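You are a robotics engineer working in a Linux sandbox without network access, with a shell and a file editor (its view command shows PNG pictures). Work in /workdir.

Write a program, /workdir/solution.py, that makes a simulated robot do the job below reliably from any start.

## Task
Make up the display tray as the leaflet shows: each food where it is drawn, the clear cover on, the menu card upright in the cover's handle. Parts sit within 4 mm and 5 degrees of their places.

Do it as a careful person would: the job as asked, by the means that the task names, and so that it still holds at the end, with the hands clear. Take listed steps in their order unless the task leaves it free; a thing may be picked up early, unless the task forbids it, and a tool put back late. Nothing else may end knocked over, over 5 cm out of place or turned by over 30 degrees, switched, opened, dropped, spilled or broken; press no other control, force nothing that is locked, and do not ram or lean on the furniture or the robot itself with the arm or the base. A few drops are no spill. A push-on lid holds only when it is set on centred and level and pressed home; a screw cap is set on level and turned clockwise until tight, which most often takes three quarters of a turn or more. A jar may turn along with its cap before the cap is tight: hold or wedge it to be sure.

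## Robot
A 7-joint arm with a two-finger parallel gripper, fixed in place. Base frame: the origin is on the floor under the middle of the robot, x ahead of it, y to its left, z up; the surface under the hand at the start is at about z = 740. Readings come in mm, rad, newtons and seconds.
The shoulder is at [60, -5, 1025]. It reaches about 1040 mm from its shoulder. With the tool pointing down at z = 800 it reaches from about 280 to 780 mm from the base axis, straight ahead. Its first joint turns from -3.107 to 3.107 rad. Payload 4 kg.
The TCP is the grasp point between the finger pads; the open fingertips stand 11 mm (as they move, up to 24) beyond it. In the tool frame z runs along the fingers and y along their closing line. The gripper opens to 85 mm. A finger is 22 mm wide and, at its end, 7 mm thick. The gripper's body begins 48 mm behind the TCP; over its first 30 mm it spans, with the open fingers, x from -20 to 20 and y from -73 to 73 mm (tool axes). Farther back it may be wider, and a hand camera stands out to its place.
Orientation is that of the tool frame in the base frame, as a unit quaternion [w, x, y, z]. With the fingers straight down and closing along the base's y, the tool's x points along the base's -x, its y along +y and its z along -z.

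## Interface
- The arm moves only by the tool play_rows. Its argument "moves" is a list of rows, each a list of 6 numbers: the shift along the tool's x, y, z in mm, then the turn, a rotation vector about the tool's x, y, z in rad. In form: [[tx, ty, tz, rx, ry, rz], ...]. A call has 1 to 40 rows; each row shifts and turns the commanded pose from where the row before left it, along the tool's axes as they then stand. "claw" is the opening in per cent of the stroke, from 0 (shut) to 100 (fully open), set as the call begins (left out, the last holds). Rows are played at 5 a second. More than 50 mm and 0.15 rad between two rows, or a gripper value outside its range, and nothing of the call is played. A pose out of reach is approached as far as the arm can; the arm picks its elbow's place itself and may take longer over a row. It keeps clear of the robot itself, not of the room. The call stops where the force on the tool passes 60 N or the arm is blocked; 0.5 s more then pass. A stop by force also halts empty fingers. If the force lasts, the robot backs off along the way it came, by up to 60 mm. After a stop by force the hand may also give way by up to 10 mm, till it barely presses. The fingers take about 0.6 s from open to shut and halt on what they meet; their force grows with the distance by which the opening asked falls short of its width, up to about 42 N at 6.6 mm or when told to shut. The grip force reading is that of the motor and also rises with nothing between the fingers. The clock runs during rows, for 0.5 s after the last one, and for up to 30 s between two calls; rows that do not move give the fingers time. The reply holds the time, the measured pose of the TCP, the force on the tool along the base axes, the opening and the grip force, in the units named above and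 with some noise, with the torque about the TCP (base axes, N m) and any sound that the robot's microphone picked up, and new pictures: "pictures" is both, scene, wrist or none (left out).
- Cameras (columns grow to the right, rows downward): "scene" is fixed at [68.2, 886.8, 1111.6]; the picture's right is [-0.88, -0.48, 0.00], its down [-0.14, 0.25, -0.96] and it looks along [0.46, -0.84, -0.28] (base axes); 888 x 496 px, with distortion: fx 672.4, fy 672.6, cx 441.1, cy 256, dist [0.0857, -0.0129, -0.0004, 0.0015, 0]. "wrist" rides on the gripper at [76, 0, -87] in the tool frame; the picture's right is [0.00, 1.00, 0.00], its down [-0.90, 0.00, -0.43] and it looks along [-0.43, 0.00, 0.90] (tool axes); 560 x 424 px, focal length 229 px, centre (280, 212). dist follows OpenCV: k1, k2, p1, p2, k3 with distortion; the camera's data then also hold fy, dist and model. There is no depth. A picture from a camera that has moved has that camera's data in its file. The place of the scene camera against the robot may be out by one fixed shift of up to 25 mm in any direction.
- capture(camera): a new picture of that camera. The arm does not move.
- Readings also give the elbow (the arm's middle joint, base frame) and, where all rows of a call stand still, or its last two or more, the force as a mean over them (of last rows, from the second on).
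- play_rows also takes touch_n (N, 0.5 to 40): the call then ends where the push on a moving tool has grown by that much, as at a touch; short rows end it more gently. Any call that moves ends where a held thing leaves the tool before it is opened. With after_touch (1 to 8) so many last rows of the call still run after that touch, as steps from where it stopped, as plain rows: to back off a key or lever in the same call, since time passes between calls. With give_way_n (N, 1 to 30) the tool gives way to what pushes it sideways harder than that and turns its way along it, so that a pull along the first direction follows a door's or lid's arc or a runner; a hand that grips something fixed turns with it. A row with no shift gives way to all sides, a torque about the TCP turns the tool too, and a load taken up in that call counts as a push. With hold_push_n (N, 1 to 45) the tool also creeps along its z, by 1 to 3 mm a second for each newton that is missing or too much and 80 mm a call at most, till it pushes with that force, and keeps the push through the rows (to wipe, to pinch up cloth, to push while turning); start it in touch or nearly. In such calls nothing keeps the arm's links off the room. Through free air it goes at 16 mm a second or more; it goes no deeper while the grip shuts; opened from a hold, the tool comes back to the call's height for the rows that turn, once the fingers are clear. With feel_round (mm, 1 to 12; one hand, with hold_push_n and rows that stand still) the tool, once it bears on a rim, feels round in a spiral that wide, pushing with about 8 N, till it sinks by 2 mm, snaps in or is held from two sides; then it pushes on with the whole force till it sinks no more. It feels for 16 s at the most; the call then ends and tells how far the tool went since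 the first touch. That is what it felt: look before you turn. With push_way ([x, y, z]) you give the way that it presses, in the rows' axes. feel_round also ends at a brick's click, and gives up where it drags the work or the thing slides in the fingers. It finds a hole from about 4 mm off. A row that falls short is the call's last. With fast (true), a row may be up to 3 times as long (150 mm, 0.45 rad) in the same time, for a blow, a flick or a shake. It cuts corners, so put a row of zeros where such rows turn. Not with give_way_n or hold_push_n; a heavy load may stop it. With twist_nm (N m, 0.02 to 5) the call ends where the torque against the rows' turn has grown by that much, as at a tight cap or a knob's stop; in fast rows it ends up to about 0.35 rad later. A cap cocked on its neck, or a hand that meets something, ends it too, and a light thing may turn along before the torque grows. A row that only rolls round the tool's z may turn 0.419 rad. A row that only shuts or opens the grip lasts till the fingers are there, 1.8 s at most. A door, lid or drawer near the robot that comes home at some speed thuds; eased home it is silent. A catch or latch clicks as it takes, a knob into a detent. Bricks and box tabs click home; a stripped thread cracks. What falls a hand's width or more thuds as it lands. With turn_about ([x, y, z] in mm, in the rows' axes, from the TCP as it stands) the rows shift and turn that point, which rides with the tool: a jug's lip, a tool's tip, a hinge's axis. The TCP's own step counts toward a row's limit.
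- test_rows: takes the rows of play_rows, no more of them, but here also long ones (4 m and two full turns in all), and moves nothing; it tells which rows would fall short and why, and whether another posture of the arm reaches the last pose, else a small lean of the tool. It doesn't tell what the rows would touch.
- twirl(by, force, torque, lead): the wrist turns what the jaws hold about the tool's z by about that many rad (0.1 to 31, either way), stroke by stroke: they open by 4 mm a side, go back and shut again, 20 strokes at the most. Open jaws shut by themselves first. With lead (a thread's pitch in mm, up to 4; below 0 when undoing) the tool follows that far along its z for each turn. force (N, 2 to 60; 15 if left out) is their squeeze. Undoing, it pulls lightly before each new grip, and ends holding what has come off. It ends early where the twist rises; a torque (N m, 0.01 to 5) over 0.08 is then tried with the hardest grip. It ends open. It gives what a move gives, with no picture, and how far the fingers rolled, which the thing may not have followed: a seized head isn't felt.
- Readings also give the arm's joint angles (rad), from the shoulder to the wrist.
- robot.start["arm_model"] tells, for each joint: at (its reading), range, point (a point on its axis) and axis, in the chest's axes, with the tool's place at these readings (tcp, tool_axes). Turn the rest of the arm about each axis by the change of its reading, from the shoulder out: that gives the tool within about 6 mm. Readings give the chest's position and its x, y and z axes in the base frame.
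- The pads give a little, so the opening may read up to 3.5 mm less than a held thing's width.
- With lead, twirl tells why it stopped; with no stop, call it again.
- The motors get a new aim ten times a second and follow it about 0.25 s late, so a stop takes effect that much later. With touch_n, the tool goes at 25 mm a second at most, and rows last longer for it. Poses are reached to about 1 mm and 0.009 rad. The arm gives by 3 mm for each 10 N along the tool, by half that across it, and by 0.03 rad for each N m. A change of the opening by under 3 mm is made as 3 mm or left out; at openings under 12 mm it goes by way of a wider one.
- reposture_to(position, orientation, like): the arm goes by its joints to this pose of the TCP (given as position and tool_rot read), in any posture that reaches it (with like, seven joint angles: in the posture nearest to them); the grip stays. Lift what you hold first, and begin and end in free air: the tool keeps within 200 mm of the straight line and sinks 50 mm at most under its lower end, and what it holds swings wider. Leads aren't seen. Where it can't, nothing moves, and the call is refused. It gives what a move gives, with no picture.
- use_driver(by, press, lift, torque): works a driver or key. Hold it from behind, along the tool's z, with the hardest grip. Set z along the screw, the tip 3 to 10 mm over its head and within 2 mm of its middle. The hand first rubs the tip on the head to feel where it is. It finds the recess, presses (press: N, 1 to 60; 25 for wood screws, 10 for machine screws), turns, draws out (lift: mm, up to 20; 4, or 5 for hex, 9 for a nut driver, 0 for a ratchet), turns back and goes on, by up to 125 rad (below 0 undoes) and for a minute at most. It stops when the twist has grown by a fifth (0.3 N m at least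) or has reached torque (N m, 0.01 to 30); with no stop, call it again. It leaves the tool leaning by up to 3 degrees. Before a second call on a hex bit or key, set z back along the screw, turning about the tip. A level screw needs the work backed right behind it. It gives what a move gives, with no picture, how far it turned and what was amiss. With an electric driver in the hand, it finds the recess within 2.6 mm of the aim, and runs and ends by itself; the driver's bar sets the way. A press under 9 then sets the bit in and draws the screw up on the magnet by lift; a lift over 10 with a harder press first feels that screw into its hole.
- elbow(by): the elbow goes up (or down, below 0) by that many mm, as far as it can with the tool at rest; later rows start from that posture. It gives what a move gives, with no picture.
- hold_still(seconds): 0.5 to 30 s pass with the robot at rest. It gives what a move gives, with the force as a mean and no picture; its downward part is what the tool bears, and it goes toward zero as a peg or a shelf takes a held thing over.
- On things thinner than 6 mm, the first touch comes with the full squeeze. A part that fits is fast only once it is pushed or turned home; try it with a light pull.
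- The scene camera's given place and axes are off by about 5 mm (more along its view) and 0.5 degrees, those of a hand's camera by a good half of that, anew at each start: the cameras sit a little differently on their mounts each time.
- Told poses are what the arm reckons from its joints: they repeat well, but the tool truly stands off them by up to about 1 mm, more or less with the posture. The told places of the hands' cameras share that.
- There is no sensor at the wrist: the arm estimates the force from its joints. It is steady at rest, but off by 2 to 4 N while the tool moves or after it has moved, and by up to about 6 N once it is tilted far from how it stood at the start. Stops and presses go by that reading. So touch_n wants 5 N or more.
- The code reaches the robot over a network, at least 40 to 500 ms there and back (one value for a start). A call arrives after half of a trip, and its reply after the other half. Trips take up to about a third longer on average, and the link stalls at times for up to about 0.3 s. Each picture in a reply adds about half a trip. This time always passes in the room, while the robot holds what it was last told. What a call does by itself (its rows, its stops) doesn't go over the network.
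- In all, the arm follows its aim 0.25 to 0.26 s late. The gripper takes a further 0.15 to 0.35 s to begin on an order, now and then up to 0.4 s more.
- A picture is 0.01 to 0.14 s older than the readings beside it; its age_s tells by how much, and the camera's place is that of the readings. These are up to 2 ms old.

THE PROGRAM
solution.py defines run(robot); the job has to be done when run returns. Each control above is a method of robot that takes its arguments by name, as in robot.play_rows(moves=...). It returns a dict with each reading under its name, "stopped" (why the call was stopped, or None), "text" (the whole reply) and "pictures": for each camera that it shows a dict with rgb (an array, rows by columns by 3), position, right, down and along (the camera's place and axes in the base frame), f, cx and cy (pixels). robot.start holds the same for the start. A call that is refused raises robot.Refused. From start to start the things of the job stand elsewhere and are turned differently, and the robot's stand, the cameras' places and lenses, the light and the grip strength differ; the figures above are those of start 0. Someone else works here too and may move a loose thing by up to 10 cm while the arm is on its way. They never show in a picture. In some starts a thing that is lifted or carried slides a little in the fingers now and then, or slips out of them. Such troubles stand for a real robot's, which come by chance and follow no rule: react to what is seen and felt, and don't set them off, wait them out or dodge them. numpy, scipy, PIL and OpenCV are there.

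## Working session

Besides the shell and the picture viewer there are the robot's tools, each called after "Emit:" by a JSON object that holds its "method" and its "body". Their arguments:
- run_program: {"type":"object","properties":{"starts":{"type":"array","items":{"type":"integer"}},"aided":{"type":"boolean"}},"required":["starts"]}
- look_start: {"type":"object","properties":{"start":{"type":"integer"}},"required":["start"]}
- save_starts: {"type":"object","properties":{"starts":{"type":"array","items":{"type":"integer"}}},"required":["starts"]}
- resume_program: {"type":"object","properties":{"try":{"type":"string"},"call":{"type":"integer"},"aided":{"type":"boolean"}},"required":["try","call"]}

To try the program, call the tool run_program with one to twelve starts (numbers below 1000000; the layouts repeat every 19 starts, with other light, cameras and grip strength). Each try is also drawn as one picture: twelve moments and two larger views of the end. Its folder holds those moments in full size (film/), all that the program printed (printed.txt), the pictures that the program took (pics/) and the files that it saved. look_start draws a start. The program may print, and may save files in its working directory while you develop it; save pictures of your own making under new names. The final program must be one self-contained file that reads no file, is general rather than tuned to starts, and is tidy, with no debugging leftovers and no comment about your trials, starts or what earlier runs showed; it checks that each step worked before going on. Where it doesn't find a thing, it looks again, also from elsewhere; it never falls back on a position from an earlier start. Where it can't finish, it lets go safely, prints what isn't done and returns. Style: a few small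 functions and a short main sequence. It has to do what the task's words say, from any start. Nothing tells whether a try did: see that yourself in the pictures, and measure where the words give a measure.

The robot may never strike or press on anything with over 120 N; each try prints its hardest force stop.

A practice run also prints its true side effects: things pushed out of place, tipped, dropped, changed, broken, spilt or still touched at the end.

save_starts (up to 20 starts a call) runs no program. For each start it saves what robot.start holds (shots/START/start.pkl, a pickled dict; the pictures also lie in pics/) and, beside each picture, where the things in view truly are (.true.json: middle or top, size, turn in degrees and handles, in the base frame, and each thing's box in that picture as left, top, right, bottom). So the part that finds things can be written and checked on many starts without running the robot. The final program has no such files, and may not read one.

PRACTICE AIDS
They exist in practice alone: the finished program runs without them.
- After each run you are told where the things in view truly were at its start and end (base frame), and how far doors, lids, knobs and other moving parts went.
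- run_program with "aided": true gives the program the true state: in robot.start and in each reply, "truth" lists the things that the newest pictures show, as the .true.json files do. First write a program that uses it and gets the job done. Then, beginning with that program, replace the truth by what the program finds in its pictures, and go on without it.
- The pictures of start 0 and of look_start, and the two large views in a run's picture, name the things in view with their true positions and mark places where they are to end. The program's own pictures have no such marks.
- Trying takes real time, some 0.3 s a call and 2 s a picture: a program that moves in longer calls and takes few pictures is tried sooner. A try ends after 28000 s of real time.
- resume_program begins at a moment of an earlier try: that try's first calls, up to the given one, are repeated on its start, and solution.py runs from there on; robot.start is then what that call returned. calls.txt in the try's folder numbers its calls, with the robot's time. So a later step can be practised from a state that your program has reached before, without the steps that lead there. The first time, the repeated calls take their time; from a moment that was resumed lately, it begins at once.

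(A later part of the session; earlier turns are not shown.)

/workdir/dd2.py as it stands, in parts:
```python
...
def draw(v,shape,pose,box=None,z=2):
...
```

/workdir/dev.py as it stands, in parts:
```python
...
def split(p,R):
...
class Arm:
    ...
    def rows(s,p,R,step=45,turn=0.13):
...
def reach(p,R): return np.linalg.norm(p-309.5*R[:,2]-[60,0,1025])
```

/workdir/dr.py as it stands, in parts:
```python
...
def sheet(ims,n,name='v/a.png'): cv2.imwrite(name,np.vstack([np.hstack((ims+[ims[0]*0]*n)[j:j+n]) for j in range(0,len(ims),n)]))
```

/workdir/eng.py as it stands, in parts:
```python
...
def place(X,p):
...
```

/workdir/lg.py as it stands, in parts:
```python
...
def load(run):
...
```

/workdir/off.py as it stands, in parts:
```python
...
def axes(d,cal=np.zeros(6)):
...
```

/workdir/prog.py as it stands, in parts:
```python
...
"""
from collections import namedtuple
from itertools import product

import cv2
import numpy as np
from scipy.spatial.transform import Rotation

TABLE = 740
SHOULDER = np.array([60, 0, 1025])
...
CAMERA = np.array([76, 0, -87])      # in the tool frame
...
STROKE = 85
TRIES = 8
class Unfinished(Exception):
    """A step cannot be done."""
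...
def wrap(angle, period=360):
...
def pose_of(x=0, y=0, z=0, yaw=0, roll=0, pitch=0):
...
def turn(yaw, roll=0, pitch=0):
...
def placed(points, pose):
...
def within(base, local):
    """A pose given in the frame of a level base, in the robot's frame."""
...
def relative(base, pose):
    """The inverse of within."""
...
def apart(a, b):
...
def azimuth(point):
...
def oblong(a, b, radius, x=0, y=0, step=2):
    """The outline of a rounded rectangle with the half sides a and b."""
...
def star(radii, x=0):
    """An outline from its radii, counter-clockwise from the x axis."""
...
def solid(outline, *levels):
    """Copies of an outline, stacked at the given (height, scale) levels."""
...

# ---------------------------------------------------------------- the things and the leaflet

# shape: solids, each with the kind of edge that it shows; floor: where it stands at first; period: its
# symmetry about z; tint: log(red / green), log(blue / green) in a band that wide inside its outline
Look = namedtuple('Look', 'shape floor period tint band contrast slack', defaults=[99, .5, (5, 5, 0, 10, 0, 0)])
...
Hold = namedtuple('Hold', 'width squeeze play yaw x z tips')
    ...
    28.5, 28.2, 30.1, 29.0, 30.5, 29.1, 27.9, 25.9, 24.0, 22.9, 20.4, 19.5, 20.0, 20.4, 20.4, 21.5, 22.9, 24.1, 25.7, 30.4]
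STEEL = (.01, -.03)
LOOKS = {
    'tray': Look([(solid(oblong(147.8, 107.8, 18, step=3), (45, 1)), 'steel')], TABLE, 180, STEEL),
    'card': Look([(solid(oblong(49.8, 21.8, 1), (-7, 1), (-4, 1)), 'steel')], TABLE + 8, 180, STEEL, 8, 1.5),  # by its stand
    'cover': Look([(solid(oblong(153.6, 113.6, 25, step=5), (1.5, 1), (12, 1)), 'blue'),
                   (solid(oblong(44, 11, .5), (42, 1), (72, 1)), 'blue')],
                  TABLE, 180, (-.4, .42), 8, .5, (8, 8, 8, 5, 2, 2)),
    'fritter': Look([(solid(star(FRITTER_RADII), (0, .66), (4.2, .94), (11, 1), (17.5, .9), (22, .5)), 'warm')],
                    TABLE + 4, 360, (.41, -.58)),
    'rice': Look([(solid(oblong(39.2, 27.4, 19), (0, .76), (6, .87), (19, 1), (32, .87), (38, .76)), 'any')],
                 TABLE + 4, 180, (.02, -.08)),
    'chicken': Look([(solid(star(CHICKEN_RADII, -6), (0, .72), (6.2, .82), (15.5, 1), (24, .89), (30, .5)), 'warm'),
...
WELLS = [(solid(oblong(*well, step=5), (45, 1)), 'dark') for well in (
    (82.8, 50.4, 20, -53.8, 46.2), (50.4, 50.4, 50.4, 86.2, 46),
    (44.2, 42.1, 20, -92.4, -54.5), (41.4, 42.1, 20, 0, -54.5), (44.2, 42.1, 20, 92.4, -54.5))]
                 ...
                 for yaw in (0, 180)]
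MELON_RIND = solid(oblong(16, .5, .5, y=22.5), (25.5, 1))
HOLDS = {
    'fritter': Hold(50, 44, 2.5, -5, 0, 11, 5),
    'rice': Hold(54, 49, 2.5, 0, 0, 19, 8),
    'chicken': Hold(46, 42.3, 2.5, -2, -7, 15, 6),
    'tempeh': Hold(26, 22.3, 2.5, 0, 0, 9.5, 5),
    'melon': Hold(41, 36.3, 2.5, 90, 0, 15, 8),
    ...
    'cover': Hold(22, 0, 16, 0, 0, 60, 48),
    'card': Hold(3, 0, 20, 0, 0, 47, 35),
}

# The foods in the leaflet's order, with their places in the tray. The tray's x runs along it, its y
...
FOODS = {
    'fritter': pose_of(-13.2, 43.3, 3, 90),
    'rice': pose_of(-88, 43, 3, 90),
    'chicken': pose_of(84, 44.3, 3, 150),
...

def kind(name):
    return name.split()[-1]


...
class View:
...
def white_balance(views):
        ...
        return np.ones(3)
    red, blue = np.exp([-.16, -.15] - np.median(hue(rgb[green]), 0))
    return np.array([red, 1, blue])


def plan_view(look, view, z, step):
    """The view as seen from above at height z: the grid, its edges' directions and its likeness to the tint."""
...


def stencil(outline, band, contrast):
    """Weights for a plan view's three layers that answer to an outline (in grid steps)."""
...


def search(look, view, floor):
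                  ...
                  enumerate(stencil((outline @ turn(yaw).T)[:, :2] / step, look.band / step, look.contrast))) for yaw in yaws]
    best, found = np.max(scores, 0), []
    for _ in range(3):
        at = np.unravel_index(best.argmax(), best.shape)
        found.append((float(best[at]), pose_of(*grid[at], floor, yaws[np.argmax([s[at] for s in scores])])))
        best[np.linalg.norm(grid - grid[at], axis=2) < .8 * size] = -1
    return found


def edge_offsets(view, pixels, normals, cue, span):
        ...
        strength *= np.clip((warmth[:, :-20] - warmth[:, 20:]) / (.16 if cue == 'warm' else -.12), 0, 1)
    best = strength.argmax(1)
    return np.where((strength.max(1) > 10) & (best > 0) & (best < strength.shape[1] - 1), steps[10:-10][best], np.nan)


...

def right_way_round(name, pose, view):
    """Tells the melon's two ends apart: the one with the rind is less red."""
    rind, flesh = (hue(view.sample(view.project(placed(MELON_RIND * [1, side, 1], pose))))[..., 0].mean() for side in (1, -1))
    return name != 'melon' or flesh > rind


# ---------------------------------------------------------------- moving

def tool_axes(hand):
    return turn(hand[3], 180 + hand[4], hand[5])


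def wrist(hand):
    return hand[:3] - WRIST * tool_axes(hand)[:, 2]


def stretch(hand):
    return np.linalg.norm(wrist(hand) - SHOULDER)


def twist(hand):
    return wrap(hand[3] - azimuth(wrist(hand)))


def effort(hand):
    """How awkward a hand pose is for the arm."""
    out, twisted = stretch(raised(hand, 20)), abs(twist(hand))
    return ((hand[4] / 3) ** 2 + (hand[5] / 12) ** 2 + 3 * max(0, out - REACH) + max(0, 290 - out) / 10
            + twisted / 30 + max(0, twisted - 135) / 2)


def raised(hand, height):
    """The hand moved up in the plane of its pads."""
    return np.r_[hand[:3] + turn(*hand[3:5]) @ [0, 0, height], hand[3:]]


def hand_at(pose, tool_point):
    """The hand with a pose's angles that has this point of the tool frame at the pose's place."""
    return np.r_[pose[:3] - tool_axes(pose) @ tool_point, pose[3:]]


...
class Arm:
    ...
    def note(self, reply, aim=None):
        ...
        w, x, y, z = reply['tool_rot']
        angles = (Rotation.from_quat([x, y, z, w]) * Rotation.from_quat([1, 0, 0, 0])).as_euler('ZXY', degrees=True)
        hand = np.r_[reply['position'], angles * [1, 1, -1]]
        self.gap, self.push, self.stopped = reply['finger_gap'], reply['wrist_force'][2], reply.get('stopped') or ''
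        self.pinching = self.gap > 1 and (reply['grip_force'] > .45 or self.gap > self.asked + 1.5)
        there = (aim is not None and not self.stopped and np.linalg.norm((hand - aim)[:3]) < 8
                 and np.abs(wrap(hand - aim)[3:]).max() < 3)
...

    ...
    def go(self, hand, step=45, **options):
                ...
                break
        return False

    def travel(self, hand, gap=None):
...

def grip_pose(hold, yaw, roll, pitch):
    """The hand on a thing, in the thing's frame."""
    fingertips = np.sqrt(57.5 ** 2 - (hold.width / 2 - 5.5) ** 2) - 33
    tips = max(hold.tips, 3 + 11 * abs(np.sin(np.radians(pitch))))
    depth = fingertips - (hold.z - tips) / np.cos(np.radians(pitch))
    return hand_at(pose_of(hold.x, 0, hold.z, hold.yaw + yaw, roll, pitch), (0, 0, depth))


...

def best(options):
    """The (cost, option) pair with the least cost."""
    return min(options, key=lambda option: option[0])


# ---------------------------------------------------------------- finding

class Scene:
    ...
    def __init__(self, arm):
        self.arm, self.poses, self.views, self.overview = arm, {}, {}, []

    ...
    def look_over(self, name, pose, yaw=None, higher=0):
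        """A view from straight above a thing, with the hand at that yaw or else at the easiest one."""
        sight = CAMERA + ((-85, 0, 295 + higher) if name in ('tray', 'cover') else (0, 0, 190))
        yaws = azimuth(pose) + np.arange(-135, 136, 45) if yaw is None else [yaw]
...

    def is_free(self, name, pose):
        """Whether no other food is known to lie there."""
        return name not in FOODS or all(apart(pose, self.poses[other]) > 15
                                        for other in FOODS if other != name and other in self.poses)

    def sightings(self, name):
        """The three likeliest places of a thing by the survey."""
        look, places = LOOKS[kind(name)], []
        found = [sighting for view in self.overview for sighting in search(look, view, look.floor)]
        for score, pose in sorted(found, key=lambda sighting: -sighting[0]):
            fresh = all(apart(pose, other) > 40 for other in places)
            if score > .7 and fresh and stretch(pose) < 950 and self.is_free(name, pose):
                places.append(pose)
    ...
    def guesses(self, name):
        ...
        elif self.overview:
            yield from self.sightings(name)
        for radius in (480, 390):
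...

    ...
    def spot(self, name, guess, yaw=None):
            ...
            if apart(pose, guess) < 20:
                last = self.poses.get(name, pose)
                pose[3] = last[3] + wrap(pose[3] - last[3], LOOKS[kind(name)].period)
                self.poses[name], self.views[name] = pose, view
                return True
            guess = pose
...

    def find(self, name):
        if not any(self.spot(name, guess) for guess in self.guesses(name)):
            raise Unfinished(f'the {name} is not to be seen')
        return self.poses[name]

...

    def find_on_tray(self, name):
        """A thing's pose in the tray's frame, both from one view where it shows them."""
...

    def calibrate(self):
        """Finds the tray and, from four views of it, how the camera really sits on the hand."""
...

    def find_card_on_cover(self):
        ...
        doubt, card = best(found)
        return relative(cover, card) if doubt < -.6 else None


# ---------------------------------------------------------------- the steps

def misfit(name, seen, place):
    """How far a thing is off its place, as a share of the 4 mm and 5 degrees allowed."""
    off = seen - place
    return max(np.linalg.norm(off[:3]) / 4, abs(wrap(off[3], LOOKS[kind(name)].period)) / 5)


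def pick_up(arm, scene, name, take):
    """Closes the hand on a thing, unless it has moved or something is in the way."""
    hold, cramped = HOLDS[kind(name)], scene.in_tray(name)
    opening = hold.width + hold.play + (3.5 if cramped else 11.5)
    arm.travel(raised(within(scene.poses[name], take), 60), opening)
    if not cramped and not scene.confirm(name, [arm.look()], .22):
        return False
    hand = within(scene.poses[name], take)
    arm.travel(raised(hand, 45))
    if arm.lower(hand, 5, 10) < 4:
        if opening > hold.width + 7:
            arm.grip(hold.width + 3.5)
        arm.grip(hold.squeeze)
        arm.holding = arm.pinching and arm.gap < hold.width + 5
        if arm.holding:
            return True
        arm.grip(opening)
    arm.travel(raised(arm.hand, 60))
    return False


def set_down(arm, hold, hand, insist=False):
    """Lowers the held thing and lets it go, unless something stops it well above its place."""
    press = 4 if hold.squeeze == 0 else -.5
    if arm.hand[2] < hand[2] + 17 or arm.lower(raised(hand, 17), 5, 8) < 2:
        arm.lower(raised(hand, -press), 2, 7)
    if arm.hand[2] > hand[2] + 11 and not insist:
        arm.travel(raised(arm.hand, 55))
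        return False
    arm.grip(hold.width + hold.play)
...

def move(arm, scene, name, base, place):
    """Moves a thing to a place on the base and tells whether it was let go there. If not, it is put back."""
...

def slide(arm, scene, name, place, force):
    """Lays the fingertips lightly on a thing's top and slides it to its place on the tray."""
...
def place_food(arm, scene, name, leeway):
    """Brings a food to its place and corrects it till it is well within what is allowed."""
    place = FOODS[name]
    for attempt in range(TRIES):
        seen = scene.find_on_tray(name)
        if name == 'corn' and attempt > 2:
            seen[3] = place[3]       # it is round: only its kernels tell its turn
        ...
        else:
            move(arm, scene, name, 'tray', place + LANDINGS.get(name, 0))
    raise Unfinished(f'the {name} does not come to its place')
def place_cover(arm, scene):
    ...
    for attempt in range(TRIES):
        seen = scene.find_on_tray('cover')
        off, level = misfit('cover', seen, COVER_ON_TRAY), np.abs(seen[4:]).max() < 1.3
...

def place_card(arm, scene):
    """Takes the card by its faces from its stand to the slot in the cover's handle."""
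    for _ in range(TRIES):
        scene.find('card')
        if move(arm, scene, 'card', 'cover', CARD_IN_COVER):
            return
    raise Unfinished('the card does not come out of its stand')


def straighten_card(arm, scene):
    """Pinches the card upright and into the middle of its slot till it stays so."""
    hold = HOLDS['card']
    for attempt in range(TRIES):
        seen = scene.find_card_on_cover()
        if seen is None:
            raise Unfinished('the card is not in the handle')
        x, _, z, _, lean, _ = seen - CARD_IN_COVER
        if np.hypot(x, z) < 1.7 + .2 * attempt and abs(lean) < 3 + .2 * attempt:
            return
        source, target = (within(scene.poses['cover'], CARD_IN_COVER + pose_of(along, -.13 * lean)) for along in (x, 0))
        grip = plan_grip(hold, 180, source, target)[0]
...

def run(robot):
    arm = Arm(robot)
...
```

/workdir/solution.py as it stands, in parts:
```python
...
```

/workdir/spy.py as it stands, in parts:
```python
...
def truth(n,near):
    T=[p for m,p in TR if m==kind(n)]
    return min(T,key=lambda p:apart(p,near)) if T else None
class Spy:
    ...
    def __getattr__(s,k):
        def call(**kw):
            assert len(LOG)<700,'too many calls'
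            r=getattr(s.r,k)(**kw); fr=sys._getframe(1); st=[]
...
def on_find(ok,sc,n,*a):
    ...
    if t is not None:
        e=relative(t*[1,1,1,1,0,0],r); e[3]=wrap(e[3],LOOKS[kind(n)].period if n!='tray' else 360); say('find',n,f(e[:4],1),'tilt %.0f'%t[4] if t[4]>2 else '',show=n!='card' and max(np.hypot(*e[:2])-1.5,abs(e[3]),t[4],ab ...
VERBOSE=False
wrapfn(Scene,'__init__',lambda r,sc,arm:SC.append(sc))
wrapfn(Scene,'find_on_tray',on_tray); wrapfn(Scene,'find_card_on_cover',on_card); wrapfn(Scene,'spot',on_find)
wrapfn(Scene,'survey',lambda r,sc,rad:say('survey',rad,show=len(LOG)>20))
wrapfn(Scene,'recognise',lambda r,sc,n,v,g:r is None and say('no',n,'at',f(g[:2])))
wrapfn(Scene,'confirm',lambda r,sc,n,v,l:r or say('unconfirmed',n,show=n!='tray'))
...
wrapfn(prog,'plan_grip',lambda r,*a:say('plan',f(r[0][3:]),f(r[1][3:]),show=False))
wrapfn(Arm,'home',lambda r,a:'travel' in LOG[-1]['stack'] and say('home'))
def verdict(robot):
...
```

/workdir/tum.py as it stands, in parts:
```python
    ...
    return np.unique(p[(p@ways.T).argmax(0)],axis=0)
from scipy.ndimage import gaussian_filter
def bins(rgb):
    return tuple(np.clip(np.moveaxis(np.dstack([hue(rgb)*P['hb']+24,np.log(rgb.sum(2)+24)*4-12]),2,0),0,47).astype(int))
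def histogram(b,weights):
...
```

View /workdir/v/a.png

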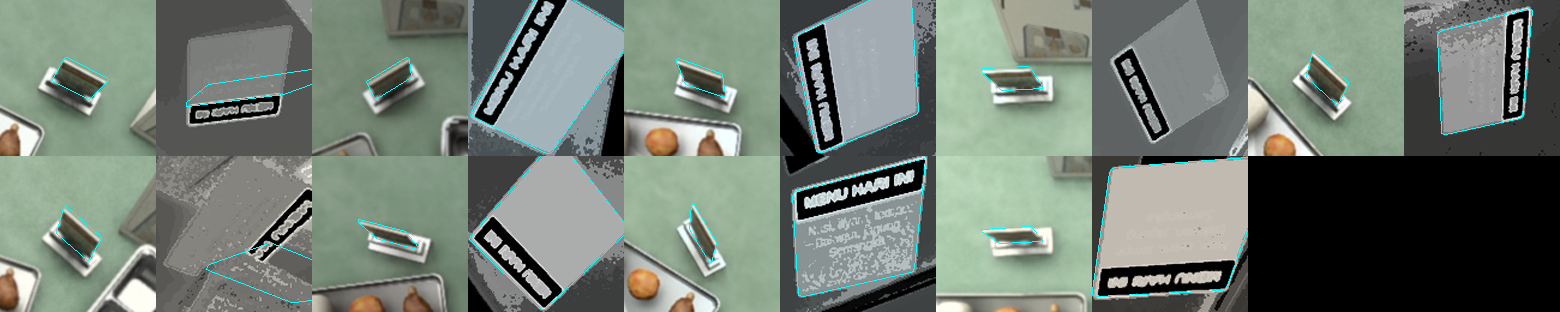

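```bash
cd /workdir && python3 - <<'E'
s=open('prog.py').read()
def rep(a,b,n=1):
    global s
    assert s.count(a)==n,(s.count(a),a)
    s=s.replace(a,b)
def between(a,b,new):
    global s
    i=s.index(a); j=s.index(b,i); s=s[:i]+new+s[j:]

rep("""from collections import namedtuple
from itertools import product
""","""from collections import namedtuple
from contextlib import contextmanager
from itertools import chain, product
""")
rep("from scipy.spatial.transform","from scipy.ndimage import gaussian_filter\nfrom scipy.optimize import differential_evolution\nfrom scipy.spatial.transform")
rep("""

# ---------------------------------------------------------------- the things and the leaflet
""",'''

def points_of(shape):
    return np.concatenate([rings.reshape(-1, 3) for rings, _ in shape])


def corners_of(shape):
    """The outermost points of a shape."""
    points = points_of(shape)
    return np.unique(points[(points @ np.random.default_rng(0).normal(size=(3, 400))).argmax(0)], axis=0)


def middle_of(points):
    return (points.max(0) + points.min(0)) / 2


def best(options):
    """The (cost, option) pair with the least cost."""
    return min(options, key=lambda option: option[0])


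# ---------------------------------------------------------------- the things and the leaflet
''')
rep('''def best(options):
    """The (cost, option) pair with the least cost."""
    return min(options, key=lambda option: option[0])


# ---------------------------------------------------------------- finding''','''def salvage_grip(points, up, obstacles, doubt):
    """For a thing that lies anyhow: the hand on it, its width there, and the tool's axes that lay it flattest."""
    middle, options = middle_of(points), []
    righting = Rotation.align_vectors([0, 0, 1], up)[0]
    for yaw in range(0, 360, 10):
        hand = leaned(pose_of(*middle, yaw))
        own, near = ((these - middle) @ tool_axes(hand) for these in (points, obstacles))
        width, centre = np.ptp(own[:, 1]), middle_of(own)[1]
        aside = np.interp(np.abs(near[:, 1] - centre) - width / 2, (-6, -2, 14, 40), (45, 0, 0, 60))
        room = (near[:, 2] + aside + 6 * np.maximum(np.abs(near[:, 0]) - 13, 0)).min() - 2
        depth = min(own[:, 2].max(), 14)
        for share in np.linspace(1, 0, 11):
            laid = (righting ** share).as_matrix() @ tool_axes(hand)
            if laid[2, 2] < -.5 and laid[2, 0] > -.4:
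                break
        cost = (3 * max(0, depth - room) + width + 20 * max(0, width - 78) + 15 * abs(laid[2, 1])
                + 20 * (1 - share) + effort(hand) / 3 + doubt * np.random.normal())
        options.append((cost, (hand_at(hand, (0, -centre, fingertips(width) - min(depth, room))), width, laid)))
    return best(options)[1]


# ---------------------------------------------------------------- finding''')
rep("""    'fritter': Look(""","""    'flat card': Look([(solid(oblong(34.8, 29.8, 1), (0, 1), (3, 1)), 'any')], TABLE, 360, WHITE),
    'fritter': Look(""")
rep("STEEL = (.01, -.03)","STEEL, WHITE = (.01, -.03), (.02, -.08)")
rep("TABLE + 4, 180, (.02, -.08))","TABLE + 4, 180, WHITE)")
rep("MELON_RIND = solid(oblong(16, .5, .5, y=22.5), (25.5, 1))\n","""# strips on the less red end of things with two unlike ends: the melon's rind, the card's foot
PALE_ENDS = {name: solid(oblong(16, .5, .5, y=22.5), (top, 1)) for name, top in (('melon', 25.5), ('flat card', 3))}
""")
rep("""    'card': Hold(3, 0, 20, 0, 0, 47, 35),
""","""    'card': Hold(3, 0, 20, 0, 0, 47, 35),
    'flat card': Hold(70, 0, 12, -90, 0, 0, 0),
""")
rep('''def kind(name):
    return name.split()[-1]
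''','''def kind(name):
    return 'tempeh' if 'tempeh' in name else name
''')
between("def plan_view(","def stencil(",'''def features(view, pixels, like):
    """Three layers over a grid of pixels: two for the direction of edges, then the likeness of the colour."""
    layers = cv2.GaussianBlur(np.dstack([view.sample(pixels), 100 * like]), (0, 0), 1)
    slope = np.gradient(layers, axis=1) + 1j * np.gradient(layers, axis=0)
    edge = (slope ** 2).sum(2) / ((np.abs(slope) ** 2).sum(2) + 150)
    field = np.dstack([edge.real, edge.imag, like]) * view.shows(pixels)[..., None]
    return cv2.GaussianBlur(field.astype(np.float32), (0, 0), .7)


def plan_view(look, view, z, step):
    """A level grid at height z, and a view's features on it for a thing's tint."""
    grid = view.place[:2] + step * (np.indices((400, 400)).T - 200)
    pixels = view.project(np.dstack([grid, np.full(grid.shape[:2], z)]))
    hues, tint = hue(view.sample(pixels)), np.array(look.tint)
    depth = np.clip(hues @ tint / (tint @ tint), .6, 1.3)[..., None]
    return grid, features(view, pixels, np.exp(-((hues - depth * tint) ** 2).sum(2) / (.07 + .08 * np.linalg.norm(tint)) ** 2))


''')
rep("""    best, found = np.max(scores, 0), []
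    for _ in range(3):
        at = np.unravel_index(best.argmax(), best.shape)
        found.append((float(best[at]), pose_of(*grid[at], floor, yaws[np.argmax([s[at] for s in scores])])))
        best[np.linalg.norm(grid - grid[at], axis=2) < .8 * size] = -1
""","""    top, found = np.max(scores, 0), []
    for _ in range(3):
        at = np.unravel_index(top.argmax(), top.shape)
        found.append((float(top[at]), pose_of(*grid[at], floor, yaws[np.argmax([s[at] for s in scores])])))
        top[np.linalg.norm(grid - grid[at], axis=2) < .8 * size] = -1
""")
rep("""    best = strength.argmax(1)
    return np.where((strength.max(1) > 10) & (best > 0) & (best < strength.shape[1] - 1), steps[10:-10][best], np.nan)
""","""    peak = strength.argmax(1)
    return np.where((strength.max(1) > 10) & (peak > 0) & (peak < strength.shape[1] - 1), steps[10:-10][peak], np.nan)
""")
between("def right_way_round(","# ---------------------------------------------------------------- moving",'''def right_way_round(name, pose, view):
    """Whether a thing with two unlike ends has its pale end where this pose has it."""
    if name not in PALE_ENDS:
        return True
    pale, red = (hue(view.sample(view.project(placed(PALE_ENDS[name] * [1, side, 1], pose))))[..., 0].mean() for side in (1, -1))
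    return red > pale + .2


def colour_bins(view):
    rgb = view.rgb * View.balance
    return tuple(np.dstack([9 * hue(rgb) + 12, 4 * np.log(rgb.sum(2) + 24) - 12]).clip(0, 31).astype(int).transpose(2, 0, 1))


def palette(view, outline):
    """How common each colour is inside the hull of some pixels."""
    mask, counts = cv2.fillConvexPoly(np.zeros(view.rgb.shape[:2]), cv2.convexHull(np.int32(outline)), 1), np.zeros((32,) * 3)
    np.add.at(counts, colour_bins(view), cv2.erode(mask, None))
    return gaussian_filter(counts, (1, 1, 1.5)) / counts.sum()


def colour_field(view, colours):
    """A view's features for a thing's own colours, with the likeness summed along the rows."""
    pixels = np.indices(view.rgb.shape[1::-1]).T
    like = colours / (colours + palette(view, pixels[:240].reshape(-1, 2)) + 1e-5) - .5
    field = features(view, pixels, like[colour_bins(view)])
    field[..., 2] = field[..., 2].cumsum(1)
    return field


def silhouette_scores(clouds, view, field):
    """For each cloud of points, how well its hull covers the thing's colours and follows edges."""
    pixels, ways = np.float32(view.project(clouds)), np.float32(star([4] * 24)[:, :2])
    hulls = np.take_along_axis(pixels, (ways @ pixels.transpose(0, 2, 1)).argmax(2)[..., None], 1)
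    sides = np.roll(hulls, -1, 1) - hulls
    values = np.mean([cv2.remap(field, hulls + at * sides, None, cv2.INTER_LINEAR, borderMode=cv2.BORDER_REPLICATE)
                      for at in (.125, .375, .625, .875)], 0)
    sides = sides @ [1, 1j]
    edges = -((values[..., :2] @ [1, -1j]) * sides ** 2 / (abs(sides) + 1e-6)).real.sum(1) / (abs(sides).sum(1) + 1e-6)
    radius = np.linalg.norm(clouds.std(1), axis=1) * view.f / np.linalg.norm(clouds.mean(1) - view.place, axis=1)
    return 2.5 * edges + (values[..., 2] * sides.imag).sum(1) / (np.pi * radius ** 2)


def fit_tumbled(shape, near, views, fields, taken):
    """Fits a shape that may lie any way up, away from the taken places: the cost, its corners and its z axis."""
    corners = corners_of(shape) - middle_of(corners_of(shape))

    def clouds(x):
        return corners @ Rotation.from_rotvec(x[3:].T).as_matrix().transpose(0, 2, 1) + x[:3].T[:, None]

    def cost(x):
        points = clouds(x)
        crowding = sum(np.maximum(0, 1 - np.linalg.norm(x[:3].T - place, axis=1) / 20) for place in taken)
        sunk = np.maximum(0, TABLE - 1 - points[..., 2].min(1)) / 20
        return crowding + sunk - np.mean([silhouette_scores(points, *seen) for seen in zip(views, fields)], 0)

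    bounds = [(at - 35, at + 35) for at in near[:2]] + [(TABLE, TABLE + 90)] + [(-2.5, 2.5)] * 3
    runs = [differential_evolution(cost, bounds, strategy='randtobest1bin', maxiter=70, popsize=20, mutation=(.4, .9),
                                   recombination=.9, polish=False, vectorized=True, updating='deferred') for _ in range(4)]
    doubt, x = best((run.fun, run.x) for run in runs)
    return doubt, (clouds(x[:, None])[0], Rotation.from_rotvec(x[3:]).apply([0, 0, 1]))


''')
rep('''def wrist(hand):''','''def hand_with(place, axes):
    """The hand pose that has these tool axes."""
    return np.r_[place, Rotation.from_matrix(axes * [1, -1, -1]).as_euler('ZXY', degrees=True) * [1, 1, -1]]


def wrist(hand):''')
rep('''        angles = (Rotation.from_quat([x, y, z, w]) * Rotation.from_quat([1, 0, 0, 0])).as_euler('ZXY', degrees=True)
        hand = np.r_[reply['position'], angles * [1, 1, -1]]
        self.gap, self.push, self.stopped = reply['finger_gap'], reply['wrist_force'][2], reply.get('stopped') or ''
        self.pinching = self.gap > 1 and (reply['grip_force'] > .45 or self.gap > self.asked + 1.5)
''','''        hand = hand_with(reply['position'], Rotation.from_quat([x, y, z, w]).as_matrix())
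        self.gap, self.squeeze = reply['finger_gap'], reply['grip_force']
        self.push, self.stopped = reply['wrist_force'][2], reply.get('stopped') or ''
        self.pinching = self.gap > 1 and (self.squeeze > .45 or self.gap > self.asked + 1.5)
''')
rep('''def grip_pose(hold, yaw, roll, pitch):
    """The hand on a thing, in the thing's frame."""
    fingertips = np.sqrt(57.5 ** 2 - (hold.width / 2 - 5.5) ** 2) - 33
''','''def fingertips(gap):
    """How far the fingertips stand beyond the TCP."""
    return np.sqrt(57.5 ** 2 - (gap / 2 - 5.5) ** 2) - 33


def grip_pose(hold, yaw, roll, pitch):
    """The hand on a thing, in the thing's frame."""
''')
rep("depth = fingertips - (hold.z","depth = fingertips(hold.width) - (hold.z")
rep("self.arm, self.poses, self.views, self.overview = arm, {}, {}, []","self.arm, self.poses, self.views, self.colours, self.overview = arm, {}, {}, {}, []")
rep("if name in ('tray', 'cover') else","if name in ('tray', 'cover', 'flat card') else")
rep('''    def is_free(self, name, pose):
        """Whether no other food is known to lie there."""
        return name not in FOODS or all(apart(pose, self.poses[other]) > 15
                                        for other in FOODS if other != name and other in self.poses)

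    def sightings(self, name):
        """The three likeliest places of a thing by the survey."""
        look, places = LOOKS[kind(name)], []
        found = [sighting for view in self.overview for sighting in search(look, view, look.floor)]
        for score, pose in sorted(found, key=lambda sighting: -sighting[0]):
            fresh = all(apart(pose, other) > 40 for other in places)
            if score > .7 and''','''    def other_foods(self, name):
        return [self.poses[other] for other in FOODS if other != name and other in self.poses]

    def is_free(self, name, pose):
        """Whether no other food is known to lie there."""
        return name not in FOODS or all(apart(pose, other) > 15 for other in self.other_foods(name))

    def sightings(self, name, views):
        """The three likeliest places of a thing in some views."""
        look, places = LOOKS[kind(name)], []
        found = [sighting for view in views for sighting in search(look, view, look.floor)]
        for score, pose in sorted(found, key=lambda sighting: -sighting[0]):
            fresh = all(apart(pose, other) > 40 for other in places)
            if score > .6 and''')
rep("yield from self.sightings(name)","yield from self.sightings(name, self.overview)",2)
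rep('''                last = self.poses.get(name, pose)
                pose[3] = last[3] + wrap(pose[3] - last[3], LOOKS[kind(name)].period)
                self.poses[name], self.views[name] = pose, view
''','''                look, last = LOOKS[kind(name)], self.poses.get(name, pose)
                pose[3] = last[3] + wrap(pose[3] - last[3], look.period)
                self.poses[name], self.views[name] = pose, view
                self.colours.setdefault(name, palette(view, view.project(placed(points_of(look.shape), pose))))
''')
between("    def find_on_tray(","    def calibrate(",'''    def on_tray(self, name):
        """A thing's pose in the tray's frame, both from the thing's last view where that shows them."""
        if self.in_tray(name) and not self.confirm('tray', [self.views[name]], .5):
            self.find('tray')
        return relative(self.poses['tray'], self.poses[name])

''')
rep('''        return relative(cover, card) if doubt < -.6 else None
''','''        return relative(cover, card) if doubt < -.6 else None

    def find_flat_card(self):
        """Tells whether the card lies on the cover, on its handle or on the table."""
        self.poses.setdefault('flat card', pose_of(*self.poses['card'][:2], TABLE))
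        on_cover = [within(self.poses['cover'], pose_of(z=z)) for z in (40, 72)]
        return any(self.spot('flat card', guess) for guess in chain(on_cover, self.guesses('flat card')))

    def find_tumbled(self, name):
        """The corners and the upward axis of a food that may lie any way up."""
        shape, taken = LOOKS[kind(name)].shape, [other[:3] + [0, 0, 12] for other in self.other_foods(name)]
        for guess in self.guesses(name):
            for _ in range(3):
                target = pose_of(*guess[:2], TABLE + 25, azimuth(guess))
                views = [self.arm.look(leaned(target, CAMERA + sight)) for sight in ((0, -110, 200), (0, 110, 200), (-70, 0, 200))]
                fields = [colour_field(view, self.colours[name]) for view in views]
                doubt, (corners, up) = best(fit_tumbled(shape, near, views, fields, taken)
                                            for near in [guess] + self.sightings(name, views))
                if doubt > -1.3:
                    break
                if apart(middle_of(corners), guess) < 40:
                    return corners, up * np.sign(up[2])
                guess = middle_of(corners)
        raise Unfinished(f'the {name} is not to be seen')

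    def obstacles(self, name):
        """Points on the other things that have been found."""
        shapes = {other: LOOKS[kind(other)].shape + (WELLS if other == 'tray' else []) for other in self.poses}
        return np.concatenate([placed(points_of(shape), self.poses[other]) for other, shape in shapes.items()
                               if other != name and 'card' not in other])

    def free_place(self):
        """The middle of a wide stretch of bare table in easy reach."""
        self.survey(390)
        grid = np.dstack([SHOULDER[:2] + 5 * (np.indices((340, 340)).T - 170), np.full((340, 340), TABLE)])
        bare = [view.shows(pixels) & (np.linalg.norm(hue(view.sample(pixels)) - GREEN, axis=2) < .12)
                for view in self.overview for pixels in [view.project(grid)]]
        room = 5 * cv2.distanceTransform(np.uint8(np.any(bare, 0)), cv2.DIST_L2, 5)
        remote = np.maximum(np.abs(np.linalg.norm(grid[..., :2] - SHOULDER[:2], axis=2) - 470) - 110, 0)
        return grid.reshape(-1, 3)[(room - remote / 2).argmax()]
''')
rep("red, blue = np.exp([-.16, -.15] - np.median","red, blue = np.exp(GREEN - np.median")
rep("STEEL, WHITE = (.01, -.03), (.02, -.08)","STEEL, WHITE, GREEN = (.01, -.03), (.02, -.08), (-.16, -.15)")
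rep('''def set_down(arm, hold, hand, insist=False):''','''def pinch(arm, hand, width):
    """Feels for the ground on both sides of a thing, then closes step by step till it is lightly held."""
    opening = min(width + 10, STROKE)
    arm.travel(raised(hand, 75), opening)
    if arm.lower(raised(hand, 9), 5, 7) < 2:
        arm.feel_down(9, 3)
    arm.go(raised(arm.hand, fingertips(width) - fingertips(opening)))
    for gap in np.arange(opening - 4, max(width - 25, 5), -3.2):
        arm.grip(gap)
        if arm.squeeze > 3:
            arm.holding = True
            return True
    arm.travel(raised(arm.hand, 75))
    return False


@contextmanager
def watching(arm, scene, name):
    """Ends what is being done where the held thing slips, and notes where to look for it."""
    try:
        yield
    except Slipped:
        scene.poses[name] = pose_of(*arm.hand[:2], *scene.poses[name][2:4])
        arm.grip(min(arm.asked + 8, STROKE))
        arm.travel(arm.hand + pose_of(z=60))


def set_down(arm, hold, hand, insist=False):''')
between("def move(","def slide(",'''def deliver(arm, scene, name, base, place, give):
    """Brings the held thing to a place on the base and tells whether it was let go there. If not, it is put back."""
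    hold, origin = HOLDS[kind(name)], arm.hand
    with watching(arm, scene, name):
        if carry(arm, scene, hold, base, within(place, give)):
            scene.poses[name] = within(scene.poses[base], FOODS.get(name, place))
            return True
        arm.travel(raised(origin, 75))
        set_down(arm, hold, origin, insist=True)
    scene.find(base)
    return False


def move(arm, scene, name, base, place):
    """Picks a thing up, delivers it and tells whether that worked."""
    take, give = plan_grip(HOLDS[kind(name)], LOOKS[kind(name)].period, scene.poses[name], within(scene.poses[base], place))
    return pick_up(arm, scene, name, take) and deliver(arm, scene, name, base, place, give)


def lay_out(arm, scene, name, corners, up, doubt):
    """Takes a thing as it lies, and lays it on the bare table as flat as the hand can turn it."""
    spare = scene.free_place()
    take, width, laid = salvage_grip(corners, up, scene.obstacles(name), doubt)
    if not pinch(arm, take, width):
        return
    hand_corners = list(product((-20, 20), (-73, 73), [-48])) + list(product((-11, 11), (-7 - width / 2, 7 + width / 2), [fingertips(width)]))
    lowest = (np.vstack([(corners - arm.hand[:3]) @ tool_axes(arm.hand), hand_corners]) @ laid[2]).min()
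    gives = [hand_with(spare - [0, 0, lowest - 1], turn(yaw) @ laid) for yaw in range(0, 360, 15)]
    give = min(gives, key=lambda hand: effort(hand) + abs(stretch(hand) - 420) / 30)
    with watching(arm, scene, name):
        arm.go(raised(arm.hand, 50), 8)
        arm.travel(arm.hand + pose_of(z=60))
        arm.travel(give + pose_of(z=130))
        arm.travel(give + pose_of(z=60))
        arm.lower(give, 4, 7)
        arm.grip(min(width + 20, STROKE))
        arm.go(hand_at(arm.hand + pose_of(z=10), (0, 0, 50)), 10)
        arm.travel(arm.hand + pose_of(z=80))
        scene.poses[name] = pose_of(*spare)


def salvage(arm, scene, name):
    """Finds a food that may have tumbled, and sees to it that it lies flat where it can be taken as usual."""
    half = middle_of(points_of(LOOKS[kind(name)].shape))[2]
    for attempt in range(TRIES):
        corners, up = scene.find_tumbled(name)
        x, y, z = middle_of(corners)
        pose = scene.poses[name] = pose_of(x, y, np.clip(z - half, TABLE, TABLE + 4), scene.poses[name][3])
        astray = scene.in_tray(name) and apart(relative(scene.poses['tray'], pose), FOODS[name]) > 18
        if up[2] > .9 and z - half < TABLE + 9 and not astray and scene.spot(name, pose):
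            return
        lay_out(arm, scene, name, corners, up, 5 * attempt)
    raise Unfinished(f'the {name} does not come to lie flat')


''')
rep('''    place = FOODS[name]
    for attempt in range(TRIES):
        seen = scene.find_on_tray(name)
''','''    place, sound = FOODS[name], True
    for attempt in range(TRIES):
        if name not in scene.poses:
            scene.find(name)
        elif not (sound and scene.spot(name, scene.poses[name])):
            salvage(arm, scene, name)
        seen, sound = scene.on_tray(name), True
''')
rep('''            move(arm, scene, name, 'tray', place + LANDINGS''','''            sound = move(arm, scene, name, 'tray', place + LANDINGS''')
rep("seen = scene.find_on_tray('cover')","seen = relative(scene.poses['tray'], scene.find('cover'))")
between("def place_card(","def straighten_card(",'''def raise_card(arm, scene):
    """Lays the fallen card out in the open, takes it there with a slanted hand and turns it up into its slot."""
    hold, corners = HOLDS['flat card'], corners_of(LOOKS['flat card'].shape)
    lay_out(arm, scene, 'flat card', placed(corners, scene.poses['flat card']), np.array([0, 0, 1]), 3)
    if scene.find_flat_card() and scene.poses['flat card'][2] == TABLE:
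        corner = (11, 0, fingertips(hold.width))
        take = hand_at(pose_of(0, -12, 0, hold.yaw, 0, -35), corner)
        gives = [hand_at(pose_of(0, side, 42, 90 * side, 0, 55), corner) for side in (1, -1)]
        give = min(gives, key=lambda give: stretch(within(scene.poses['cover'], give)))
        if pinch(arm, within(scene.poses['flat card'], take), hold.width):
            deliver(arm, scene, 'flat card', 'cover', CARD_IN_COVER, give)


''')
rep('''    """Pinches the card upright and into the middle of its slot till it stays so."""''','''    """Pinches the card upright and into the middle of its slot till it stays so; tells whether it is there."""''')
rep("""            raise Unfinished('the card is not in the handle')
""","""            return False
""")
rep("""abs(lean) < 3 + .2 * attempt:
            return
""","""abs(lean) < 3 + .2 * attempt:
            return True
""")
rep('''def run(robot):''','''def place_card(arm, scene):
    """Takes the card by its faces from its stand to the slot in the cover's handle, or from where it has fallen."""
    for attempt in range(TRIES):
        if attempt and scene.find_flat_card():
            raise_card(arm, scene)
        else:
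            scene.find('card')
            move(arm, scene, 'card', 'cover', CARD_IN_COVER)
        if straighten_card(arm, scene):
            return
    raise Unfinished('the card is not in the handle')


def run(robot):''')
rep("""        straighten_card(arm, scene)
        print(""","""        print(""")
open('prog.py','w').write(s)
E
cat > t28.py <<'E'
import os; os.environ['OMP_NUM_THREADS']=os.environ['OPENBLAS_NUM_THREADS']='1'
from dr import *
import sys,time
D=pickle.load(open('drops.pkl','rb'))
for i,d in list(enumerate(D))[int(sys.argv[1])::2]:
    k=kind(d['name']); V=views(d); c=np.array(d['raw']['centre']); S=Scene(None); S.poses=dict(d['poses']); t0=time.time()
    if k=='card':
        p=S.recognise('flat card',V[1],pose_of(*c[:2],d['raw']['foot_top_z'][0])); print(i,'card',None if p is None else p[:4]-[*c,d['raw']['yaw']]); continue
    look=LOOKS[k]; b=View(d['before'][0],85,False); col=palette(b,b.project(placed(points_of(look.shape),d['before'][1])))
    V=[V[2],V[3],V[5]]; F=[colour_field(v,col) for v in V]; taken=[o[:3]+[0,0,12] for o in S.other_foods(d['name'])]
    R=[fit_tumbled(look.shape,n,V,F,taken) for n in S.sightings(d['name'],V)]
    if not R: print(i,k,'none'); continue
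    s,(C,up)=best(R); e=middle_of(C)-c; tt=min(d['raw']['tilt'],180-d['raw']['tilt']); t=np.degrees(np.arccos(abs(up[2])))
    flag=np.abs(e).max()>4 or abs(t-tt)>15 or s>-1.6
    wrong=[r[0] for r in R if apart(middle_of(r[1][0]),c)>25 and r[0]<-1.2]
    if flag or wrong: print(i,k,e,'%.0f/%d'%(t,tt),'%.2f'%s,np.round(wrong,2),'%.0fs'%(time.time()-t0))
E
(timeout 560 python3 t28.py 0 > a.out 2>&1 &) ; timeout 560 python3 t28.py 1 > b.out 2>&1; sleep 20; cat a.out b.out | sort -k2,2 -s
```

```text
6 card None
14 card None
22 card [  0.26  -0.36  -1.   360.97]
58 card [  1.61   1.43  -1.   360.08]
66 card None
29 card None
37 card None
45 card [  3.4    2.86 -20.   184.98]
51 card None
24 chicken [-2.52  1.29  5.  ] 8/0 -2.03 [] 15s
32 chicken [3.3  1.99 6.6 ] 10/0 -1.86 [] 13s
48 chicken [-3.74 -1.05  2.33] 21/5 -2.05 [] 12s
9 chicken [9.26 2.29 0.35] 62/60 -1.34 [] 12s
61 chicken [7.27 0.12 0.24] 21/0 -1.90 [] 13s
38 fritter [3.18 0.72 0.33] 17/0 -2.08 [] 12s
46 fritter [ 0.08 -0.2   0.82] 12/10 -1.98 [-1.37] 12s
52 fritter [0.12 1.69 0.91] 42/45 -2.48 [-1.35 -1.51] 12s
15 fritter [ 3.07 -1.17  1.22] 21/0 -2.04 [] 10s
10 tempeh [0.56 0.62 0.77] 62/56 -2.18 [-1.39] 7s
26 tempeh [0.55 0.4  0.2 ] 41/37 -2.44 [-1.2] 8s
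34 tempeh [ 146.61 -263.69   75.54] 52/0 -5.77 [-5.77] 7s
62 tempeh [0.38 0.13 1.87] 4/0 -2.05 [-1.74] 10s
3 tempeh [-0.27  0.02  0.08] 1/0 -2.36 [-1.97] 7s
25 tempeh [0.72 0.48 0.4 ] 3/0 -2.56 [-1.53] 8s
63 tempeh [-31.85 -20.7    0.69] 4/0 -2.15 [-2.15] 9s
```

```bash
cd /workdir && cat > t29.py <<'E'
from dr import *
D=pickle.load(open('drops.pkl','rb')); look=LOOKS['flat card']; ims=[]
for i,d in enumerate(D):
    if d['name']!='card': continue
    V=views(d); c=np.array(d['raw']['centre']); z=d['raw']['foot_top_z'][0]; v=V[5]
    s,r=min(search(look,v,z),key=lambda r:apart(r[1],c)); p,sh=fit(look.shape,r,[v],look.slack); p,sh=fit(look.shape,p,[v],look.slack)
    pale, red = (hue(v.sample(v.project(placed(PALE_ENDS['flat card'] * [1, side, 1], p))))[..., 0].mean() for side in (1, -1))
    print(i,'%.2f %.2f'%(s,sh),r[:4]-[*c,d['raw']['yaw']],p[:4]-[*c,d['raw']['yaw']],'%.2f %.2f'%(pale,red)); ims.append(draw(v,look.shape,p,(150,150),1))
sheet(ims,9)
E
python3 t29.py
```

```text
6 1.42 0.95 [ -0.27  -0.56  -1.   179.  ] [ -0.97  -0.14  -1.   180.04] 0.00 0.22
14 1.40 0.77 [  0.51  -0.76  -1.   360.17] [ -0.04  -0.68  -1.   359.22] 0.18 0.02
22 1.43 0.85 [ -0.71  -0.86  -1.   181.  ] [ -0.34  -0.96  -1.   180.96] 0.20 0.02
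29 1.35 0.87 [ 1.07  0.28 -1.   -0.33] [ 0.71  0.09 -1.   -0.09] 0.20 -0.01
37 1.28 0.73 [  2.09   0.3   -1.   181.5 ] [  1.16   0.79  -1.   180.38] 0.18 0.01
45 0.94 0.65 [  1.47  -3.8  -20.   271.67] [  1.52  -3.29 -20.   271.86] 0.06 0.01
51 1.41 0.94 [  0.1   -0.71  -1.   361.83] [ -0.1   -0.49  -1.   360.1 ] 0.02 0.21
58 1.42 0.92 [ 1.22  0.99 -1.    0.83] [ 0.48  1.44 -1.    0.29] -0.00 0.20
66 1.48 0.87 [-0.12 -0.68 -1.   -0.  ] [-0.14 -0.19 -1.   -0.23] 0.20 0.04
```

```bash
cd /workdir && python3 - <<'E'
s=open('prog.py').read()
def rep(a,b,n=1):
    global s
    assert s.count(a)==n,(s.count(a),a)
    s=s.replace(a,b)
rep("PALE_ENDS = {name: solid(oblong(16, .5, .5, y=22.5), (top, 1)) for name, top in (('melon', 25.5), ('flat card', 3))}",
    "PALE_ENDS = {'melon': solid(oblong(16, .5, .5, y=22.5), (25.5, 1)), 'flat card': solid(oblong(32, 5.5, .5, y=22.5), (3, 1))}")
rep("return 2.5 * edges + (values[..., 2] * sides.imag).sum(1) / (np.pi * radius ** 2)","return 2.5 * edges + np.minimum((values[..., 2] * sides.imag).sum(1) / (np.pi * radius ** 2), .7)")
rep("""for near in [guess] + self.sightings(name, views))
                if doubt > -1.3:""","""for near in [guess] + self.sightings(name, views) if apart(near, guess) < 200)
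                if doubt > -1.55:""")
rep("self.colours.setdefault(name,","self.colours.setdefault(kind(name),")
rep("colour_field(view, self.colours[name])","colour_field(view, self.colours[kind(name)])")
rep("""        for guess in self.guesses(name):
            for _ in range(3):
                target""","""        for guess in self.guesses(name) if kind(name) in self.colours else []:
            for _ in range(3):
                target""")
rep('''    def find(self, name):
        if not any(self.spot(name, guess) for guess in self.guesses(name)):
''','''    def sees(self, name):
        return any(self.spot(name, guess) for guess in self.guesses(name))

    def find(self, name):
        if not self.sees(name):
''')
rep("""        return any(self.spot('flat card', guess) for guess in chain(on_cover, self.guesses('flat card')))""",
"""        return any(self.spot('flat card', guess) for guess in on_cover) or self.sees('flat card')""")
rep("from itertools import chain, product","from itertools import product")
rep("""        if name not in scene.poses:
            scene.find(name)
        elif not (sound and scene.spot(name, scene.poses[name])):
""","""        if not (sound and scene.sees(name)):
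""")
rep("np.clip(z - half, TABLE, TABLE + 4), scene.poses[name][3])","np.clip(z - half, TABLE, TABLE + 4))")
rep("""    lay_out(arm, scene, 'flat card', placed(corners, scene.poses['flat card']), np.array([0, 0, 1]), 3)
    if scene.find_flat_card() and scene.poses['flat card'][2] == TABLE:
""","""    if lay_out(arm, scene, 'flat card', placed(corners, scene.poses['flat card']), [0, 0, 1], 3) and scene.sees('flat card'):
""")
rep("""    if not pinch(arm, take, width):
        return
""","""    if not pinch(arm, take, width):
        return False
""")
rep("""        scene.poses[name] = pose_of(*spare)
""","""        scene.poses[name] = pose_of(*spare)
        return True
    return False
""")
open('prog.py','w').write(s)

s=open('spy.py').read()
rep("wrapfn(Scene,'find_on_tray',on_tray)","wrapfn(Scene,'on_tray',on_tray)")
rep("if m==kind(n)]\n    return min","if m==kind(n).split()[-1]]\n    return min")
rep("show=n!='card' and","show='card' not in n and")
rep("wrapfn(Arm,'home'","""def on_tumbled(r,sc,n):
    m=middle_of(r[0]); t=truth(n,m); say('tumbled',n,f(m),'tilt %.0f'%np.degrees(np.arccos(r[1][2])),'' if t is None else 'true '+f(np.r_[t[:2]-m[:2],t[4]]))
wrapfn(Scene,'find_tumbled',on_tumbled)
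wrapfn(prog,'salvage_grip',lambda r,*a:say('grip',f(r[0]),'w%.0f'%r[1],'laid',f(hand_with([0,0,0],r[2])[4:])))
wrapfn(prog,'pinch',lambda r,a,h,w:say('pinch',r,'dz %.1f'%(a.hand[2]-h[2]),a.gap,a.squeeze))
wrapfn(Scene,'free_place',lambda r,sc:say('spare',f(r[:2]),show=False))
wrapfn(Arm,'home'""")
rep("wrapfn(Scene,'survey',lambda r,sc,rad:say('survey',rad,show=len(LOG)>20))","wrapfn(Scene,'survey',lambda r,sc,rad:say('survey',rad,show=len(LOG)>20 and 'free_place' not in LOG[-1]['stack']))")
rep("r is None and say('no',n,'at',f(g[:2]))","r is None and say('no',n,'at',f(g[:2]),show=n!='flat card')")
rep("assert len(LOG)<700","assert len(LOG)<1300")
open('spy.py','w').write(s)
E
python3 t29.py | cut -c1-3,85-
cat > ex5.py <<'E'
# spy plus emulated slips in transit
import sys; sys.path.insert(0,'/workdir')
import spy, prog
from prog import *
WHO=dict(foods=.35,card=1,cover=0); done=set(); rng=None
go0=Arm.go
def go(arm,hand,step=45,**kw):
    global rng
    fr=sys._getframe(1); st={}
    while fr: st[fr.f_code.co_name]=fr.f_locals; fr=fr.f_back
    if arm.holding and 'carry' in st and 'deliver' in st and apart(hand,arm.hand)>100:
        n=st['deliver']['name']; rng=rng or np.random.default_rng(int(abs(hand[0])*1000))
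        if n not in done:
            done.add(n)
            if rng.uniform()<WHO.get(n,WHO['foods'] if n in FOODS else 0):
                way=waypoints(arm.hand,hand,45); k=int(np.clip(len(way)-2-rng.integers(0,5 if n!='cover' else 8),1,len(way)-2))
                go0(arm,way[k]); go0(arm,way[k+1],gap=min(STROKE,arm.gap+20)); spy.say('DROP',n,spy.f(way[k][:2])); raise Slipped
    return go0(arm,hand,step,**kw)
Arm.go=go
run=spy.run
E
printf "import sys; sys.path.insert(0,'/workdir')\nfrom ex5 import run\n" > solution.py
```

```text
6 1
14 
22 
29 
37 
45 
51 
58 
66 
```

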